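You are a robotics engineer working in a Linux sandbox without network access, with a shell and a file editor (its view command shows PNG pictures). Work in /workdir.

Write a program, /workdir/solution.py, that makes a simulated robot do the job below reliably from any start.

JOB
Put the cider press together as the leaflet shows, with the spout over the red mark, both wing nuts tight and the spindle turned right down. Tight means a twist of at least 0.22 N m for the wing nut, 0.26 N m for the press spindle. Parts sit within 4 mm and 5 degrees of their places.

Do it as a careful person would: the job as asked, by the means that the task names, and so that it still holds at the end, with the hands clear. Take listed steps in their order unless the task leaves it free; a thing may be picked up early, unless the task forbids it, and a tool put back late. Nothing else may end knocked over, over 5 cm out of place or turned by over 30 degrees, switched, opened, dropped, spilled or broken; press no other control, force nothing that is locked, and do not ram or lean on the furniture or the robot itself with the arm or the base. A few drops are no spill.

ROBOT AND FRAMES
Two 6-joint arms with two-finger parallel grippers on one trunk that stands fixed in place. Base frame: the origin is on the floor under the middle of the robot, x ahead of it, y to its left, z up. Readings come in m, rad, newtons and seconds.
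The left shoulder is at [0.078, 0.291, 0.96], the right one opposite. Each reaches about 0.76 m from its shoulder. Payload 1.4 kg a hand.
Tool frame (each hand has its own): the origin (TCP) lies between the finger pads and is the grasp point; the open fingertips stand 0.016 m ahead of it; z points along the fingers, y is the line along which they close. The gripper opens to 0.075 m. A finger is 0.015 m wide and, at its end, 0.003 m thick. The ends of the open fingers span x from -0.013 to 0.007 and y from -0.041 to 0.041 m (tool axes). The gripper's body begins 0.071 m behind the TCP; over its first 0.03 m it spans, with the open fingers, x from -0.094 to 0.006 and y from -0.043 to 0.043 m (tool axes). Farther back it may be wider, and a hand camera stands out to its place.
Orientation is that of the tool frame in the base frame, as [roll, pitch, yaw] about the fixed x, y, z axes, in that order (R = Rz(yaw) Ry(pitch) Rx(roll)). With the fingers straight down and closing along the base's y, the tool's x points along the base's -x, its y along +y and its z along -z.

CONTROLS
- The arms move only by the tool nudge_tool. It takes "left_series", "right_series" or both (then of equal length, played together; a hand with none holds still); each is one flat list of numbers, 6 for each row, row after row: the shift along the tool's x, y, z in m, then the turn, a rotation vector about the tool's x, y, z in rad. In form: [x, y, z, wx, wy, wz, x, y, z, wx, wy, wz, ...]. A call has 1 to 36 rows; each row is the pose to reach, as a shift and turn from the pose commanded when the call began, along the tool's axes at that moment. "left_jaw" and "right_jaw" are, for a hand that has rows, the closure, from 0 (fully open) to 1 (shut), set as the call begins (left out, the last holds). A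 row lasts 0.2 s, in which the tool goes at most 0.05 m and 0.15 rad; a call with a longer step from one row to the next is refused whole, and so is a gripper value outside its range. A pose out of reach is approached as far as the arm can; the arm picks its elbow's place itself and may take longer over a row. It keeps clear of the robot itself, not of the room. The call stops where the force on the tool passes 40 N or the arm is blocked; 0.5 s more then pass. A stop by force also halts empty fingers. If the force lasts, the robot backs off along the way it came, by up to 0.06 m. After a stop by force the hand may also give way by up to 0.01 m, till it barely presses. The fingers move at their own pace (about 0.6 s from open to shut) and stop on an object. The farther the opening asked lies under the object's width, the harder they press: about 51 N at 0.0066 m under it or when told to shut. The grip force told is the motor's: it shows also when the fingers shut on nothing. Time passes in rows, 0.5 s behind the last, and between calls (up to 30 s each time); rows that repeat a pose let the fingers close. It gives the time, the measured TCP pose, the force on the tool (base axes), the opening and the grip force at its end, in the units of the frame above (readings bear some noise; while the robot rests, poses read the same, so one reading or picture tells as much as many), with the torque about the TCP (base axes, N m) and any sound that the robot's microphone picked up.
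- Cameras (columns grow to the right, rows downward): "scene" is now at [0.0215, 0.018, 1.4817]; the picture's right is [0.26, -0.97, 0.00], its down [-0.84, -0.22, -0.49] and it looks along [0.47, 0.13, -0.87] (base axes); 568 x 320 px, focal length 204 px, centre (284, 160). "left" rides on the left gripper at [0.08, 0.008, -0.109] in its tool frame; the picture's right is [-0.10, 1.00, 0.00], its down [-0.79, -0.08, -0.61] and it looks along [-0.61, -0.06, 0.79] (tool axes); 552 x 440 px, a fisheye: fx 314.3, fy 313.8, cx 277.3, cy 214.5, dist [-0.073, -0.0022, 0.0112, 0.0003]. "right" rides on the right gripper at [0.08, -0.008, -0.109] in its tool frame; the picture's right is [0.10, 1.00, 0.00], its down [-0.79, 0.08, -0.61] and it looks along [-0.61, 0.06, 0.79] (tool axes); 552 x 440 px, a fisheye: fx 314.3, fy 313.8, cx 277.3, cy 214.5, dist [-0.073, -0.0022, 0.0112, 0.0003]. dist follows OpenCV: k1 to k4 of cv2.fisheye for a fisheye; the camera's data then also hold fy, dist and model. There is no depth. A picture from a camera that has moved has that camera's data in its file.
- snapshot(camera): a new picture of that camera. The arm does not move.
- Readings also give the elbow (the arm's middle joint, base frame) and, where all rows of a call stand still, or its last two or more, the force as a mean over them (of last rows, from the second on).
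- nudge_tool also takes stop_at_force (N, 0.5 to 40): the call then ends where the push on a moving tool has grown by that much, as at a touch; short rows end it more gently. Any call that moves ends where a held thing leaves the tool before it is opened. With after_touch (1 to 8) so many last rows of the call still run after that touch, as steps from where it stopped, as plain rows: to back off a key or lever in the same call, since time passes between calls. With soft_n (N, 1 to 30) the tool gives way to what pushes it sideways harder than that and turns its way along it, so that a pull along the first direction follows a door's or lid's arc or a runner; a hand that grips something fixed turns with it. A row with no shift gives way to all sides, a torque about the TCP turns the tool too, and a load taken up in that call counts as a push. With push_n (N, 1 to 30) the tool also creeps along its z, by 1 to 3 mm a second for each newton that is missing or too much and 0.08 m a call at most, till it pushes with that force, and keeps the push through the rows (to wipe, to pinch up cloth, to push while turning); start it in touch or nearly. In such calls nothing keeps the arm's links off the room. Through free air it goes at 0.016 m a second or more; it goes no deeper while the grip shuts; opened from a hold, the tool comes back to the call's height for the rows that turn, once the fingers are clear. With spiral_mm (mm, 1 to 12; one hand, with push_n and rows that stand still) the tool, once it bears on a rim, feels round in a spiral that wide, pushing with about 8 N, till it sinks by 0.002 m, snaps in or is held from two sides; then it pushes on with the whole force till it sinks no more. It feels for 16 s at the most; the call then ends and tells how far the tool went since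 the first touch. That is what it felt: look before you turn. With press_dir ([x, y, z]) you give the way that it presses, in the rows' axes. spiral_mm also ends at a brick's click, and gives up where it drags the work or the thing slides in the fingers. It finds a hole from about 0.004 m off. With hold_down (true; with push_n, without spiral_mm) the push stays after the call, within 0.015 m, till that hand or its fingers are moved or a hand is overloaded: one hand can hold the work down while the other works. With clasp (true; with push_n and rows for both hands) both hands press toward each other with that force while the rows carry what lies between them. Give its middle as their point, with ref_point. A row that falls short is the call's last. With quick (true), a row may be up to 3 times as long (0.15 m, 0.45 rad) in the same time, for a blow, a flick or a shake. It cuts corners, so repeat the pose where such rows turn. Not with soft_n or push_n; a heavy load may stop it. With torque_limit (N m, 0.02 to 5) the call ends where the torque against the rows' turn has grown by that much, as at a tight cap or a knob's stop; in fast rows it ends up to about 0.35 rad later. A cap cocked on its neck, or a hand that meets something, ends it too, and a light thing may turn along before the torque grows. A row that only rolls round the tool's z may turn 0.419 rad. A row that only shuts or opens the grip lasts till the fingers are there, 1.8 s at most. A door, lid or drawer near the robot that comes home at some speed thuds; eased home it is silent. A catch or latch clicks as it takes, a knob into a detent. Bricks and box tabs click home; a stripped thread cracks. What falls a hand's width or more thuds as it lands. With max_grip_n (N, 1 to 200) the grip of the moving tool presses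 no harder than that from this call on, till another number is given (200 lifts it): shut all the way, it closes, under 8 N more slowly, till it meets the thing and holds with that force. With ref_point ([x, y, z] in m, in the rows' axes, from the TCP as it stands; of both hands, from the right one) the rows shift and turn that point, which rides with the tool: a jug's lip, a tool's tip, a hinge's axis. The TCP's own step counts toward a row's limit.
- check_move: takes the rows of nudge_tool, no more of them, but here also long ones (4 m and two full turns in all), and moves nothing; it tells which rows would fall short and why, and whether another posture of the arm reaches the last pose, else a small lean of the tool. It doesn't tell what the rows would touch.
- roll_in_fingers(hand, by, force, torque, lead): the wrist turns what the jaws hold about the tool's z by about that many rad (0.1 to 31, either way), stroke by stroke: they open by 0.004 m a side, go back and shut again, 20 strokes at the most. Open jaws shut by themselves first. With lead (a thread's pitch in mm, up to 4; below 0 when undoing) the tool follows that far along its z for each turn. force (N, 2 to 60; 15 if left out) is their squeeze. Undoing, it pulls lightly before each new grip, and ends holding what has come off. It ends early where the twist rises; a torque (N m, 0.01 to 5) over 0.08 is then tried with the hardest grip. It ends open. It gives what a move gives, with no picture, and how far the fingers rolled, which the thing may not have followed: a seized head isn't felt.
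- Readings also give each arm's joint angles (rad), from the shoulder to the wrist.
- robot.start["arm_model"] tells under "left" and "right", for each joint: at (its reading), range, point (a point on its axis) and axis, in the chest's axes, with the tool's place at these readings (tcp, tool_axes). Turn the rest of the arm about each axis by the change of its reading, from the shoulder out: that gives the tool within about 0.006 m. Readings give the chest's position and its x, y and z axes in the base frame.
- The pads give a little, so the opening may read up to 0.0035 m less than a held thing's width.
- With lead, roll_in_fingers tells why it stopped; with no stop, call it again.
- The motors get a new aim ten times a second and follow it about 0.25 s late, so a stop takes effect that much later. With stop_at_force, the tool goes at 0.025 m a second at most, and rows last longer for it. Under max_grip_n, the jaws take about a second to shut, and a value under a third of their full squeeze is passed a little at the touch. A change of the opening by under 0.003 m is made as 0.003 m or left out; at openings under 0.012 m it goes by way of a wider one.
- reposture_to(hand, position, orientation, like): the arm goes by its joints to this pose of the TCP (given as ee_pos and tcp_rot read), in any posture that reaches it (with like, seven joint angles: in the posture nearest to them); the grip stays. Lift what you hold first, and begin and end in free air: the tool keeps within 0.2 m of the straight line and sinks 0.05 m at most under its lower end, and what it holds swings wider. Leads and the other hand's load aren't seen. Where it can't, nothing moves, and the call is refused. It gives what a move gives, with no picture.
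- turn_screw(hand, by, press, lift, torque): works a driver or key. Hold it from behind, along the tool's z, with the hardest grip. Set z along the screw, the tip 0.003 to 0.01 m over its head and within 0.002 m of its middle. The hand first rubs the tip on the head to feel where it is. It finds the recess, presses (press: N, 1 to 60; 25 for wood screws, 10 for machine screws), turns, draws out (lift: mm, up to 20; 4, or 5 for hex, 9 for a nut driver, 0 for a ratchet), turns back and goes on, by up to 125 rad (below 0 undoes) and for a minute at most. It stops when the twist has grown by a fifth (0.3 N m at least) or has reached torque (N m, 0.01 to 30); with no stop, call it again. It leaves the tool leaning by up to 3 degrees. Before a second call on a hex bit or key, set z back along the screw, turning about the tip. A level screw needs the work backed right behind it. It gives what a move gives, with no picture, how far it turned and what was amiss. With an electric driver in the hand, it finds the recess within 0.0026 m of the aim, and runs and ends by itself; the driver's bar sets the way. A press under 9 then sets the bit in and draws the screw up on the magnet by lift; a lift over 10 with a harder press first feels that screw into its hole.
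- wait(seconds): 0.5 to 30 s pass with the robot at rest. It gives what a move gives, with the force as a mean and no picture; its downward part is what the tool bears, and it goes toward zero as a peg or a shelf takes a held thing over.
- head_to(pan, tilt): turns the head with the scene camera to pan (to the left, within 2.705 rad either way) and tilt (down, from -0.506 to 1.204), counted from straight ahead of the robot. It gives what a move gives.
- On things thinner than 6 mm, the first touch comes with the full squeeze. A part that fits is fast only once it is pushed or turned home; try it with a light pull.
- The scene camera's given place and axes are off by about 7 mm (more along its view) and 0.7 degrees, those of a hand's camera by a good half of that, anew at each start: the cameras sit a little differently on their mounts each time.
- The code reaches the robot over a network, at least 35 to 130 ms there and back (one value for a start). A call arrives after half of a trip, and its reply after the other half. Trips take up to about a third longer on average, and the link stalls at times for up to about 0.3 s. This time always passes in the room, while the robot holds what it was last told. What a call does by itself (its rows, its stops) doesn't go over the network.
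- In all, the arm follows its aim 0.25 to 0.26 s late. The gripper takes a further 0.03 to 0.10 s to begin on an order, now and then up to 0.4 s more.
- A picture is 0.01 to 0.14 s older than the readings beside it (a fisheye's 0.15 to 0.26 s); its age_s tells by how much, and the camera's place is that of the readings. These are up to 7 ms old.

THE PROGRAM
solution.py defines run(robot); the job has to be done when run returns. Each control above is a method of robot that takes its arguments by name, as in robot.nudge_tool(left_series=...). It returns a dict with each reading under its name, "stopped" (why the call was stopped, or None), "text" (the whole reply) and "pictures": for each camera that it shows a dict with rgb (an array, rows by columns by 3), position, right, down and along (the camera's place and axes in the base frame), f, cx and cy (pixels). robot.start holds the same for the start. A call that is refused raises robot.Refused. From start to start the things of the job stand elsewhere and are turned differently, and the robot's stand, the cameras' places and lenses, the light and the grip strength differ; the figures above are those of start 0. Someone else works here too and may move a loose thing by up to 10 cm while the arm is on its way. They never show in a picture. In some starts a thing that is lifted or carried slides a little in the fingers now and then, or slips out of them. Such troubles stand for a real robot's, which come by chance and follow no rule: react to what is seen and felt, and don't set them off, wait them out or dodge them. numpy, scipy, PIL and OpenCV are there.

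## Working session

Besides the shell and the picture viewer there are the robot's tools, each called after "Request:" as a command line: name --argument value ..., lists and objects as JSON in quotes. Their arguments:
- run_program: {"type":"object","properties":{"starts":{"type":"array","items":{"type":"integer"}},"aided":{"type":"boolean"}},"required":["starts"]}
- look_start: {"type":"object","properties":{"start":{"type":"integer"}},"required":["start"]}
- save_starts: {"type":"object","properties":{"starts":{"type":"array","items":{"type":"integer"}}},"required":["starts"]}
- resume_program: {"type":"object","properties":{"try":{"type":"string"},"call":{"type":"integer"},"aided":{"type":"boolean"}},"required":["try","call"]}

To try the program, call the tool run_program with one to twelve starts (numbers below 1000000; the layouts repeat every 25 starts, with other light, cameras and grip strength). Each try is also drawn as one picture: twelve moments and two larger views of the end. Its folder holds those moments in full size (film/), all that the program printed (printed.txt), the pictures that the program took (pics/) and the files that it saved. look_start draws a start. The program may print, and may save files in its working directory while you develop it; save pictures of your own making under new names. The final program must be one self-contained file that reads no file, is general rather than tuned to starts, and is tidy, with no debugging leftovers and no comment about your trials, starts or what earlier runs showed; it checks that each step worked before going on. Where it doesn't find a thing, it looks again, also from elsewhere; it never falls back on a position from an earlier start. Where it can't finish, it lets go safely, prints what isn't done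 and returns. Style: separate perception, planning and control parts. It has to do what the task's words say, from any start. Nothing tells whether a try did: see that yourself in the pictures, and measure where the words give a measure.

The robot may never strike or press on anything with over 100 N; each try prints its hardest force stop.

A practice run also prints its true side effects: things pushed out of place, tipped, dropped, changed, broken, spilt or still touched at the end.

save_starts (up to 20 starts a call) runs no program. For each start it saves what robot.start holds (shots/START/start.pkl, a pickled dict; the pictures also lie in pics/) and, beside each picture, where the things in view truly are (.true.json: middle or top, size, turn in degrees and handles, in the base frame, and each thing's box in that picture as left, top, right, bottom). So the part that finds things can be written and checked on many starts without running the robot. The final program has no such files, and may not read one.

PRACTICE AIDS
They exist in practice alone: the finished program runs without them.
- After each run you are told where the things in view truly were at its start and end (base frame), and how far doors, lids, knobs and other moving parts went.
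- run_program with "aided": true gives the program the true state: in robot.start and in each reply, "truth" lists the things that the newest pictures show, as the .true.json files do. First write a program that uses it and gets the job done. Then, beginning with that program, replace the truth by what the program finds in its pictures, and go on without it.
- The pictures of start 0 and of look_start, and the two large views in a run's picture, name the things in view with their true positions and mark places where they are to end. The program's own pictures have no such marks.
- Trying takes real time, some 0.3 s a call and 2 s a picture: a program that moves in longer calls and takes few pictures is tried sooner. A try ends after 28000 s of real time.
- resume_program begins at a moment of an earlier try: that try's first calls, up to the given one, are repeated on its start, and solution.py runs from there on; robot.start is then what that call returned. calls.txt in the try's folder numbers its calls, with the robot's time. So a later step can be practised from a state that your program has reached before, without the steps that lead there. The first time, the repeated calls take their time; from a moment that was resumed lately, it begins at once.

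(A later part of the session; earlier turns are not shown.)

Request:
run_program --starts '[222,225,227,229,230,231,232,233,239,240]'

```text
start 222: the program ran to its end; ended at 1945 s after 1017 calls; force stops 0; side effects: none; picture: runs/037_start222/film.png
truly, at the start (base frame, m): press frame middle [0.46, 0.16, 0.844], turned -91.0 degrees; juice pan middle [0.438, 0.423, 0.752], turned -82.0 degrees; basket of apple pulp middle [0.645, 0.261, 0.785], turned 30.0 degrees; half-round board middle [0.583, -0.309, 0.756], turned -56.0 degrees; half-round board middle [0.635, -0.163, 0.756], turned 1.0 degrees; press block middle [0.299, 0.034, 0.751], turned -67.0 degrees; thrust pad middle [0.336, -0.348, 0.751], turned -118.0 degrees; cross beam middle [0.471, -0.062, 0.749], turned 12.0 degrees; wing nut middle [0.374, -0.213, 0.75], turned -161.0 degrees; wing nut middle [0.379, -0.16, 0.75], turned -123.0 degrees; press spindle middle [0.641, 0.122, 0.751], turned 99.0 degrees; spindle rest middle [0.635, 0.067, 0.757], turned -79.0 degrees
truly, at the end (base frame, m): press frame middle [0.46, 0.16, 0.844], turned -91.0 degrees; juice pan middle [0.444, 0.161, 0.778], turned -91.0 degrees; basket of apple pulp middle [0.46, 0.161, 0.815], turned 16.0 degrees; half-round board middle [0.484, 0.16, 0.858], turned -92.0 degrees; half-round board middle [0.436, 0.16, 0.858], turned 89.0 degrees; press block middle [0.46, 0.16, 0.885], turned -89.0 degrees; thrust pad middle [0.459, 0.16, 0.901], turned -127.0 degrees; cross beam middle [0.459, 0.159, 0.931], turned -91.0 degrees; wing nut middle [0.457, 0.058, 0.95], turned -35.0 degrees; wing nut middle [0.462, 0.262, 0.95], turned -77.0 degrees; press spindle middle [0.459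, 0.159, 0.954], turned -24.0 degrees
Trying again: the board isn't where it should be.
Trying again: the board calls for another grasp.
Trying again: the block slipped out of the fingers.
The press is put together, and both nuts and the spindle are tight.

start 225: the program ran to its end; ended at 1788 s after 894 calls; force stops 0; side effects: none; picture: runs/037_start225/film.png
truly, at the start (base frame, m): press frame middle [0.294, 0.11, 0.844], turned 180.0 degrees; juice pan middle [0.302, 0.341, 0.752], turned -8.0 degrees; basket of apple pulp middle [0.606, 0.355, 0.785], turned 15.0 degrees; half-round board middle [0.253, -0.183, 0.756], turned 44.0 degrees; half-round board middle [0.461, -0.299, 0.756], turned 180.0 degrees; press block middle [0.474, -0.029, 0.751], turned -5.0 degrees; thrust pad middle [0.49, -0.231, 0.751], turned -33.0 degrees; cross beam middle [0.308, -0.029, 0.749], turned -9.0 degrees; wing nut middle [0.341, -0.313, 0.75], turned -33.0 degrees; wing nut middle [0.382, -0.246, 0.75], turned 178.0 degrees; press spindle middle [0.541, 0.179, 0.787], turned -96.0 degrees; leaflet middle [0.702, -0.044, 0.873], turned -89.0 degrees; spindle rest middle [0.541, 0.179, 0.757], turned -96.0 degrees
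truly, at the end (base frame, m): press frame middle [0.288, 0.107, 0.844], turned -177.0 degrees; juice pan middle [0.287, 0.124, 0.778], turned -177.0 degrees; basket of apple pulp middle [0.288, 0.108, 0.815], turned -26.0 degrees; half-round board middle [0.29, 0.084, 0.858], turned -177.0 degrees; press block middle [0.288, 0.109, 0.885], turned 5.0 degrees; cross beam middle [0.288, 0.107, 0.931], turned 3.0 degrees; wing nut middle [0.187, 0.102, 0.95], turned -12.0 degrees; wing nut middle [0.39, 0.112, 0.95], turned -180.0 degrees; press spindle middle [0.288, 0.107, 0.954], turned 170.0 degrees
The press is put together, and both nuts and the spindle are tight.

start 227: the program ran to its end; ended at 1822 s after 948 calls; force stops 0; side effects: none; picture: runs/037_start227/film.png
truly, at the start (base frame, m): press frame middle [0.491, 0.094, 0.844], turned -89.0 degrees; juice pan middle [0.496, 0.402, 0.752], turned 65.0 degrees; basket of apple pulp middle [0.707, 0.341, 0.785], turned 64.0 degrees; half-round board middle [0.576, -0.415, 0.756], turned -162.0 degrees; half-round board middle [0.637, -0.27, 0.756], turned -81.0 degrees; press block middle [0.345, -0.016, 0.751], turned -20.0 degrees; thrust pad middle [0.341, -0.187, 0.751], turned -163.0 degrees; cross beam middle [0.52, -0.111, 0.749], turned 8.0 degrees; wing nut middle [0.345, -0.119, 0.75], turned 148.0 degrees; wing nut middle [0.402, -0.205, 0.75], turned 152.0 degrees; press spindle middle [0.699, 0.064, 0.751], turned 45.0 degrees; spindle rest middle [0.658, 0.017, 0.757], turned -89.0 degrees
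truly, at the end (base frame, m): press frame middle [0.491, 0.094, 0.844], turned -89.0 degrees; juice pan middle [0.476, 0.094, 0.778], turned -89.0 degrees; basket of apple pulp middle [0.49, 0.094, 0.815], turned 74.0 degrees; half-round board middle [0.514, 0.095, 0.858], turned -90.0 degrees; half-round board middle [0.466, 0.092, 0.858], turned 90.0 degrees; press block middle [0.49, 0.095, 0.885], turned 93.0 degrees; thrust pad middle [0.49, 0.095, 0.901], turned -160.0 degrees; cross beam middle [0.491, 0.094, 0.931], turned -89.0 degrees; wing nut middle [0.49, 0.196, 0.95], turned -92.0 degrees; wing nut middle [0.492, -0.008, 0.95], turned 117.0 degrees; press spindle middle [0.491, 0.094, 0.954], turned -55.0 degrees
The press is put together, and both nuts and the spindle are tight.

start 229: the program ran to its end; ended at 1460 s after 709 calls; force stops 0; side effects: none; picture: runs/037_start229/film.png
truly, at the start (base frame, m): press frame middle [0.407, 0.243, 0.844], turned -93.0 degrees; juice pan middle [0.382, 0.564, 0.752], turned 142.0 degrees; basket of apple pulp middle [0.688, 0.294, 0.785], turned -148.0 degrees; half-round board middle [0.276, -0.068, 0.756], turned -132.0 degrees; half-round board middle [0.388, -0.028, 0.756], turned -91.0 degrees; press block middle [0.562, -0.062, 0.751], turned 94.0 degrees; thrust pad middle [0.407, -0.24, 0.751], turned -95.0 degrees; cross beam middle [0.402, 0.056, 0.749], turned 178.0 degrees; wing nut middle [0.449, -0.041, 0.75], turned 64.0 degrees; wing nut middle [0.473, -0.146, 0.75], turned -112.0 degrees; press spindle middle [0.594, 0.15, 0.781], turned 125.0 degrees
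truly, at the end (base frame, m): press frame middle [0.407, 0.243, 0.844], turned -93.0 degrees; juice pan middle [0.391, 0.243, 0.778], turned -93.0 degrees; basket of apple pulp middle [0.405, 0.243, 0.815], turned -137.0 degrees; half-round board middle [0.382, 0.243, 0.858], turned 86.0 degrees; half-round board middle [0.429, 0.243, 0.858], turned -93.0 degrees; press block middle [0.406, 0.244, 0.885], turned 89.0 degrees; thrust pad middle [0.407, 0.243, 0.901], turned -85.0 degrees; cross beam middle [0.406, 0.243, 0.931], turned -93.0 degrees; wing nut middle [0.402, 0.141, 0.95], turned 73.0 degrees; wing nut middle [0.411, 0.345, 0.95], turned -63.0 degrees; press spindle middle [0.406, 0.243, 0.954], turned -72.0 degrees
The press is put together, and both nuts and the spindle are tight.

start 230: the program ran to its end; ended at 1043 s after 543 calls; force stops 0; side effects: none; picture: runs/037_start230/film.png
truly, at the start (base frame, m): press frame middle [0.4, 0.097, 0.844], turned -4.0 degrees; juice pan middle [0.39, 0.39, 0.752], turned -133.0 degrees; basket of apple pulp middle [0.645, 0.229, 0.785], turned -106.0 degrees; half-round board middle [0.603, -0.206, 0.756], turned 119.0 degrees; half-round board middle [0.505, -0.186, 0.756], turned -105.0 degrees; press block middle [0.316, -0.142, 0.751], turned -51.0 degrees; thrust pad middle [0.345, -0.052, 0.751], turned 50.0 degrees; cross beam middle [0.515, -0.077, 0.749], turned -2.0 degrees; wing nut middle [0.418, -0.215, 0.75], turned -144.0 degrees; wing nut middle [0.357, -0.288, 0.75], turned -158.0 degrees; press spindle middle [0.631, 0.084, 0.751], turned 63.0 degrees; spindle rest middle [0.599, 0.015, 0.757], turned -98.0 degrees
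truly, at the end (base frame, m): press frame middle [0.4, 0.097, 0.844], turned -4.0 degrees; juice pan middle [0.4, 0.08, 0.778], turned -4.0 degrees; basket of apple pulp middle [0.399, 0.097, 0.815], turned -151.0 degrees; half-round board middle [0.399, 0.121, 0.858], turned -3.0 degrees; half-round board middle [0.398, 0.072, 0.858], turned 176.0 degrees; press block middle [0.397, 0.097, 0.885], turned -4.0 degrees; thrust pad middle [0.398, 0.097, 0.901], turned 52.0 degrees; cross beam middle [0.4, 0.096, 0.931], turned -4.0 degrees; wing nut middle [0.298, 0.105, 0.95], turned -20.0 degrees; wing nut middle [0.502, 0.089, 0.957], turned 119.0 degrees; press spindle middle [0.631, 0.084, 0.751], turned 63.0 degrees
Trying again: the nut isn't where it should be.
Trying again: the nut isn't where it should be.
Trying again: the nut isn't where it should be.
Trying again: the nut isn't where it should be.
Trying again: no place to put the nut down.
Trying again: no place to put the nut down.
Trying again: no place to put the nut down.
Trying again: no place to put the nut down.
Trying again: no place to put the nut down.
Trying again: no place to put the nut down.
Trying again: no place to put the nut down.
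Trying again: no place to put the nut down.
Trying again: no place to put the nut down.
Trying again: no place to put the nut down.
Trying again: no place to put the nut down.
Giving up: the nut didn't get into its place. Not done: nut, spindle.
While withdrawing: no place to put the nut down.

start 231: the program ran to its end; ended at 1732 s after 914 calls; force stops 0; side effects: none; picture: runs/037_start231/film.png
truly, at the start (base frame, m): press frame middle [0.391, 0.208, 0.844], turned 84.0 degrees; juice pan middle [0.384, 0.537, 0.752], turned -162.0 degrees; basket of apple pulp middle [0.654, 0.39, 0.785], turned -25.0 degrees; half-round board middle [0.29, -0.163, 0.756], turned -64.0 degrees; half-round board middle [0.503, -0.045, 0.756], turned 10.0 degrees; press block middle [0.395, -0.226, 0.751], turned -45.0 degrees; thrust pad middle [0.487, -0.196, 0.751], turned -28.0 degrees; cross beam middle [0.394, 0.032, 0.749], turned 1.0 degrees; wing nut middle [0.578, -0.269, 0.75], turned 32.0 degrees; wing nut middle [0.386, -0.066, 0.75], turned -171.0 degrees; press spindle middle [0.606, 0.22, 0.781], turned -96.0 degrees
truly, at the end (base frame, m): press frame middle [0.391, 0.208, 0.844], turned 84.0 degrees; juice pan middle [0.407, 0.207, 0.778], turned 84.0 degrees; basket of apple pulp middle [0.391, 0.209, 0.815], turned -64.0 degrees; half-round board middle [0.415, 0.207, 0.858], turned -98.0 degrees; half-round board middle [0.367, 0.211, 0.858], turned 83.0 degrees; press block middle [0.391, 0.21, 0.885], turned 86.0 degrees; thrust pad middle [0.392, 0.21, 0.901], turned -36.0 degrees; cross beam middle [0.391, 0.207, 0.931], turned 84.0 degrees; wing nut middle [0.402, 0.309, 0.95], turned -82.0 degrees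; wing nut middle [0.381, 0.106, 0.95], turned 173.0 degrees; press spindle middle [0.391, 0.207, 0.954], turned -144.0 degrees
Trying again: the block slipped out of the fingers.
Trying again: the spindle isn't where it should be.
The press is put together, and both nuts and the spindle are tight.

start 232: the program ran to its end; ended at 516 s after 281 calls; force stops 0; side effects: none; picture: runs/037_start232/film.png
truly, at the start (base frame, m): press frame middle [0.399, 0.202, 0.844], turned -90.0 degrees; juice pan middle [0.295, 0.47, 0.752], turned -164.0 degrees; basket of apple pulp middle [0.501, 0.472, 0.785], turned 79.0 degrees; half-round board middle [0.328, -0.089, 0.756], turned -93.0 degrees; half-round board middle [0.55, -0.105, 0.756], turned -175.0 degrees; press block middle [0.425, -0.052, 0.751], turned -67.0 degrees; thrust pad middle [0.448, 0.046, 0.751], turned 0.0 degrees; cross beam middle [0.249, -0.056, 0.749], turned 80.0 degrees; wing nut middle [0.281, -0.226, 0.75], turned -115.0 degrees; wing nut middle [0.488, -0.257, 0.75], turned 119.0 degrees; press spindle middle [0.619, 0.063, 0.751], turned -12.0 degrees; spindle rest middle [0.558, 0.115, 0.757], turned -90.0 degrees
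truly, at the end (base frame, m): press frame middle [0.399, 0.202, 0.844], turned -90.0 degrees; juice pan middle [0.382, 0.203, 0.778], turned -90.0 degrees; basket of apple pulp middle [0.398, 0.202, 0.815], turned 90.0 degrees; half-round board middle [0.422, 0.202, 0.858], turned -90.0 degrees; half-round board middle [0.374, 0.203, 0.858], turned 89.0 degrees; press block middle [0.398, 0.202, 0.885], turned -92.0 degrees; thrust pad middle [0.397, 0.202, 0.901], turned 3.0 degrees; cross beam middle [0.481, 0.482, 0.749], turned -153.0 degrees; wing nut middle [0.281, -0.226, 0.75], turned -115.0 degrees; wing nut middle [0.488, -0.257, 0.75], turned 119.0 degrees; press spindle middle [0.619, 0.063, 0.751], turned -12.0 degrees
Trying again: the beam isn't where it should be.
Trying again: the beam isn't where it should be.
Trying again: the beam isn't where it should be.
Trying again: the beam isn't where it should be.
Trying again: the beam isn't where it should be.
Trying again: the beam isn't where it should be.
Trying again: the beam isn't where it should be.
Trying again: the beam isn't where it should be.
Trying again: the beam isn't where it should be.
Trying again: the beam isn't where it should be.
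Trying again: the beam isn't where it should be.
Trying again: the beam isn't where it should be.
Trying again: the beam isn't where it should be.
Trying again: the beam isn't where it should be.
Trying again: the beam isn't where it should be.
Trying again: the beam isn't where it should be.
Giving up: the beam didn't get into its place. Not done: beam, nut, nut, spindle.
While withdrawing: the beam isn't where it should be.

start 233: the program ran to its end; ended at 1671 s after 840 calls; force stops 0; side effects: none; picture: runs/037_start233/film.png
truly, at the start (base frame, m): press frame middle [0.374, 0.202, 0.844], turned -99.0 degrees; juice pan middle [0.322, 0.472, 0.752], turned 105.0 degrees; basket of apple pulp middle [0.548, 0.482, 0.785], turned 59.0 degrees; half-round board middle [0.262, -0.13, 0.756], turned -50.0 degrees; half-round board middle [0.559, -0.231, 0.756], turned -105.0 degrees; press block middle [0.391, -0.094, 0.751], turned 112.0 degrees; thrust pad middle [0.479, -0.129, 0.751], turned 23.0 degrees; cross beam middle [0.433, 0.023, 0.749], turned -2.0 degrees; wing nut middle [0.357, -0.27, 0.75], turned -152.0 degrees; wing nut middle [0.488, -0.2, 0.75], turned -121.0 degrees; press spindle middle [0.608, 0.009, 0.751], turned -113.0 degrees; spindle rest middle [0.558, 0.115, 0.757], turned -90.0 degrees
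truly, at the end (base frame, m): press frame middle [0.374, 0.202, 0.844], turned -99.0 degrees; juice pan middle [0.359, 0.203, 0.778], turned -99.0 degrees; basket of apple pulp middle [0.374, 0.202, 0.815], turned -4.0 degrees; half-round board middle [0.398, 0.199, 0.858], turned -99.0 degrees; half-round board middle [0.349, 0.205, 0.858], turned 81.0 degrees; press block middle [0.373, 0.201, 0.885], turned 82.0 degrees; thrust pad middle [0.375, 0.202, 0.901], turned 26.0 degrees; cross beam middle [0.374, 0.203, 0.931], turned 81.0 degrees; wing nut middle [0.358, 0.101, 0.95], turned 6.0 degrees; wing nut middle [0.39, 0.303, 0.95], turned -83.0 degrees; press spindle middle [0.374, 0.203, 0.954], turned -139.0 degrees
Trying again: the board isn't where it should be.
Trying again: a pose is out of the right arm's reach.
Trying again: the spindle isn't where it should be.
The press is put together, and both nuts and the spindle are tight.

start 239: the program ran to its end; ended at 1577 s after 813 calls; force stops 0; side effects: none; picture: runs/037_start239/film.png
truly, at the start (base frame, m): press frame middle [0.327, 0.153, 0.844], turned 4.0 degrees; juice pan middle [0.416, 0.515, 0.752], turned -47.0 degrees; basket of apple pulp middle [0.542, 0.27, 0.785], turned -1.0 degrees; half-round board middle [0.193, -0.206, 0.756], turned 16.0 degrees; half-round board middle [0.46, -0.258, 0.756], turned 157.0 degrees; press block middle [0.504, -0.042, 0.751], turned 88.0 degrees; thrust pad middle [0.307, 0.02, 0.751], turned 170.0 degrees; cross beam middle [0.292, -0.084, 0.749], turned 2.0 degrees; wing nut middle [0.308, -0.139, 0.75], turned 25.0 degrees; wing nut middle [0.421, -0.144, 0.75], turned 22.0 degrees; press spindle middle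 [0.535, 0.036, 0.781], turned -2.0 degrees; spindle rest middle [0.525, 0.091, 0.757], turned -76.0 degrees
truly, at the end (base frame, m): press frame middle [0.327, 0.153, 0.844], turned 4.0 degrees; juice pan middle [0.328, 0.137, 0.778], turned 4.0 degrees; basket of apple pulp middle [0.327, 0.154, 0.815], turned 7.0 degrees; half-round board middle [0.33, 0.13, 0.858], turned -176.0 degrees; half-round board middle [0.325, 0.178, 0.858], turned 3.0 degrees; press block middle [0.328, 0.153, 0.885], turned -174.0 degrees; cross beam middle [0.328, 0.152, 0.931], turned 4.0 degrees; wing nut middle [0.429, 0.161, 0.95], turned 80.0 degrees; wing nut middle [0.225, 0.145, 0.95], turned 33.0 degrees; press spindle middle [0.328, 0.152, 0.954], turned 174.0 degrees
The press is put together, and both nuts and the spindle are tight.

start 240: the program ran to its end; ended at 1717 s after 919 calls; force stops 0; side effects: none; picture: runs/037_start240/film.png
truly, at the start (base frame, m): press frame middle [0.465, 0.189, 0.844], turned -92.0 degrees; juice pan middle [0.359, 0.472, 0.752], turned 77.0 degrees; basket of apple pulp middle [0.556, 0.434, 0.785], turned -7.0 degrees; half-round board middle [0.324, -0.085, 0.756], turned 129.0 degrees; half-round board middle [0.449, -0.076, 0.756], turned -142.0 degrees; press block middle [0.554, -0.205, 0.751], turned -93.0 degrees; thrust pad middle [0.557, -0.095, 0.751], turned -169.0 degrees; cross beam middle [0.485, 0.017, 0.749], turned 0.0 degrees; wing nut middle [0.401, -0.228, 0.75], turned -25.0 degrees; wing nut middle [0.47, -0.211, 0.75], turned -113.0 degrees; press spindle middle [0.65, 0.274, 0.751], turned 56.0 degrees; spindle rest middle [0.608, 0.115, 0.757], turned -90.0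 degrees
truly, at the end (base frame, m): press frame middle [0.465, 0.188, 0.844], turned -92.0 degrees; juice pan middle [0.449, 0.189, 0.778], turned -92.0 degrees; basket of apple pulp middle [0.465, 0.189, 0.815], turned -57.0 degrees; half-round board middle [0.441, 0.189, 0.858], turned 88.0 degrees; half-round board middle [0.49, 0.189, 0.858], turned -93.0 degrees; press block middle [0.464, 0.188, 0.885], turned -93.0 degrees; thrust pad middle [0.465, 0.188, 0.901], turned -110.0 degrees; cross beam middle [0.465, 0.189, 0.931], turned -93.0 degrees; wing nut middle [0.461, 0.086, 0.95], turned -44.0 degrees; wing nut middle [0.469, 0.29, 0.95], turned -62.0 degrees; press spindle middle [0.465, 0.189, 0.954], turned -54.0 degrees
Trying again: a pose is out of the left arm's reach.
The press is put together, and both nuts and the spindle are tight.
```

```bash
cd /workdir && wc -l src/* && ls runs/037_start230 runs/037_start232
```

```text
   237 src/00_geometry.py
   384 src/10_models.py
   632 src/20_perception.py
   583 src/30_planning.py
   138 src/40_control.py
   506 src/50_job.py
  2480 total
runs/037_start230:
calls.txt
film
film.png
pics
printed.txt
solution.py

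runs/037_start232:
calls.txt
film
film.png
pics
printed.txt
solution.py
```

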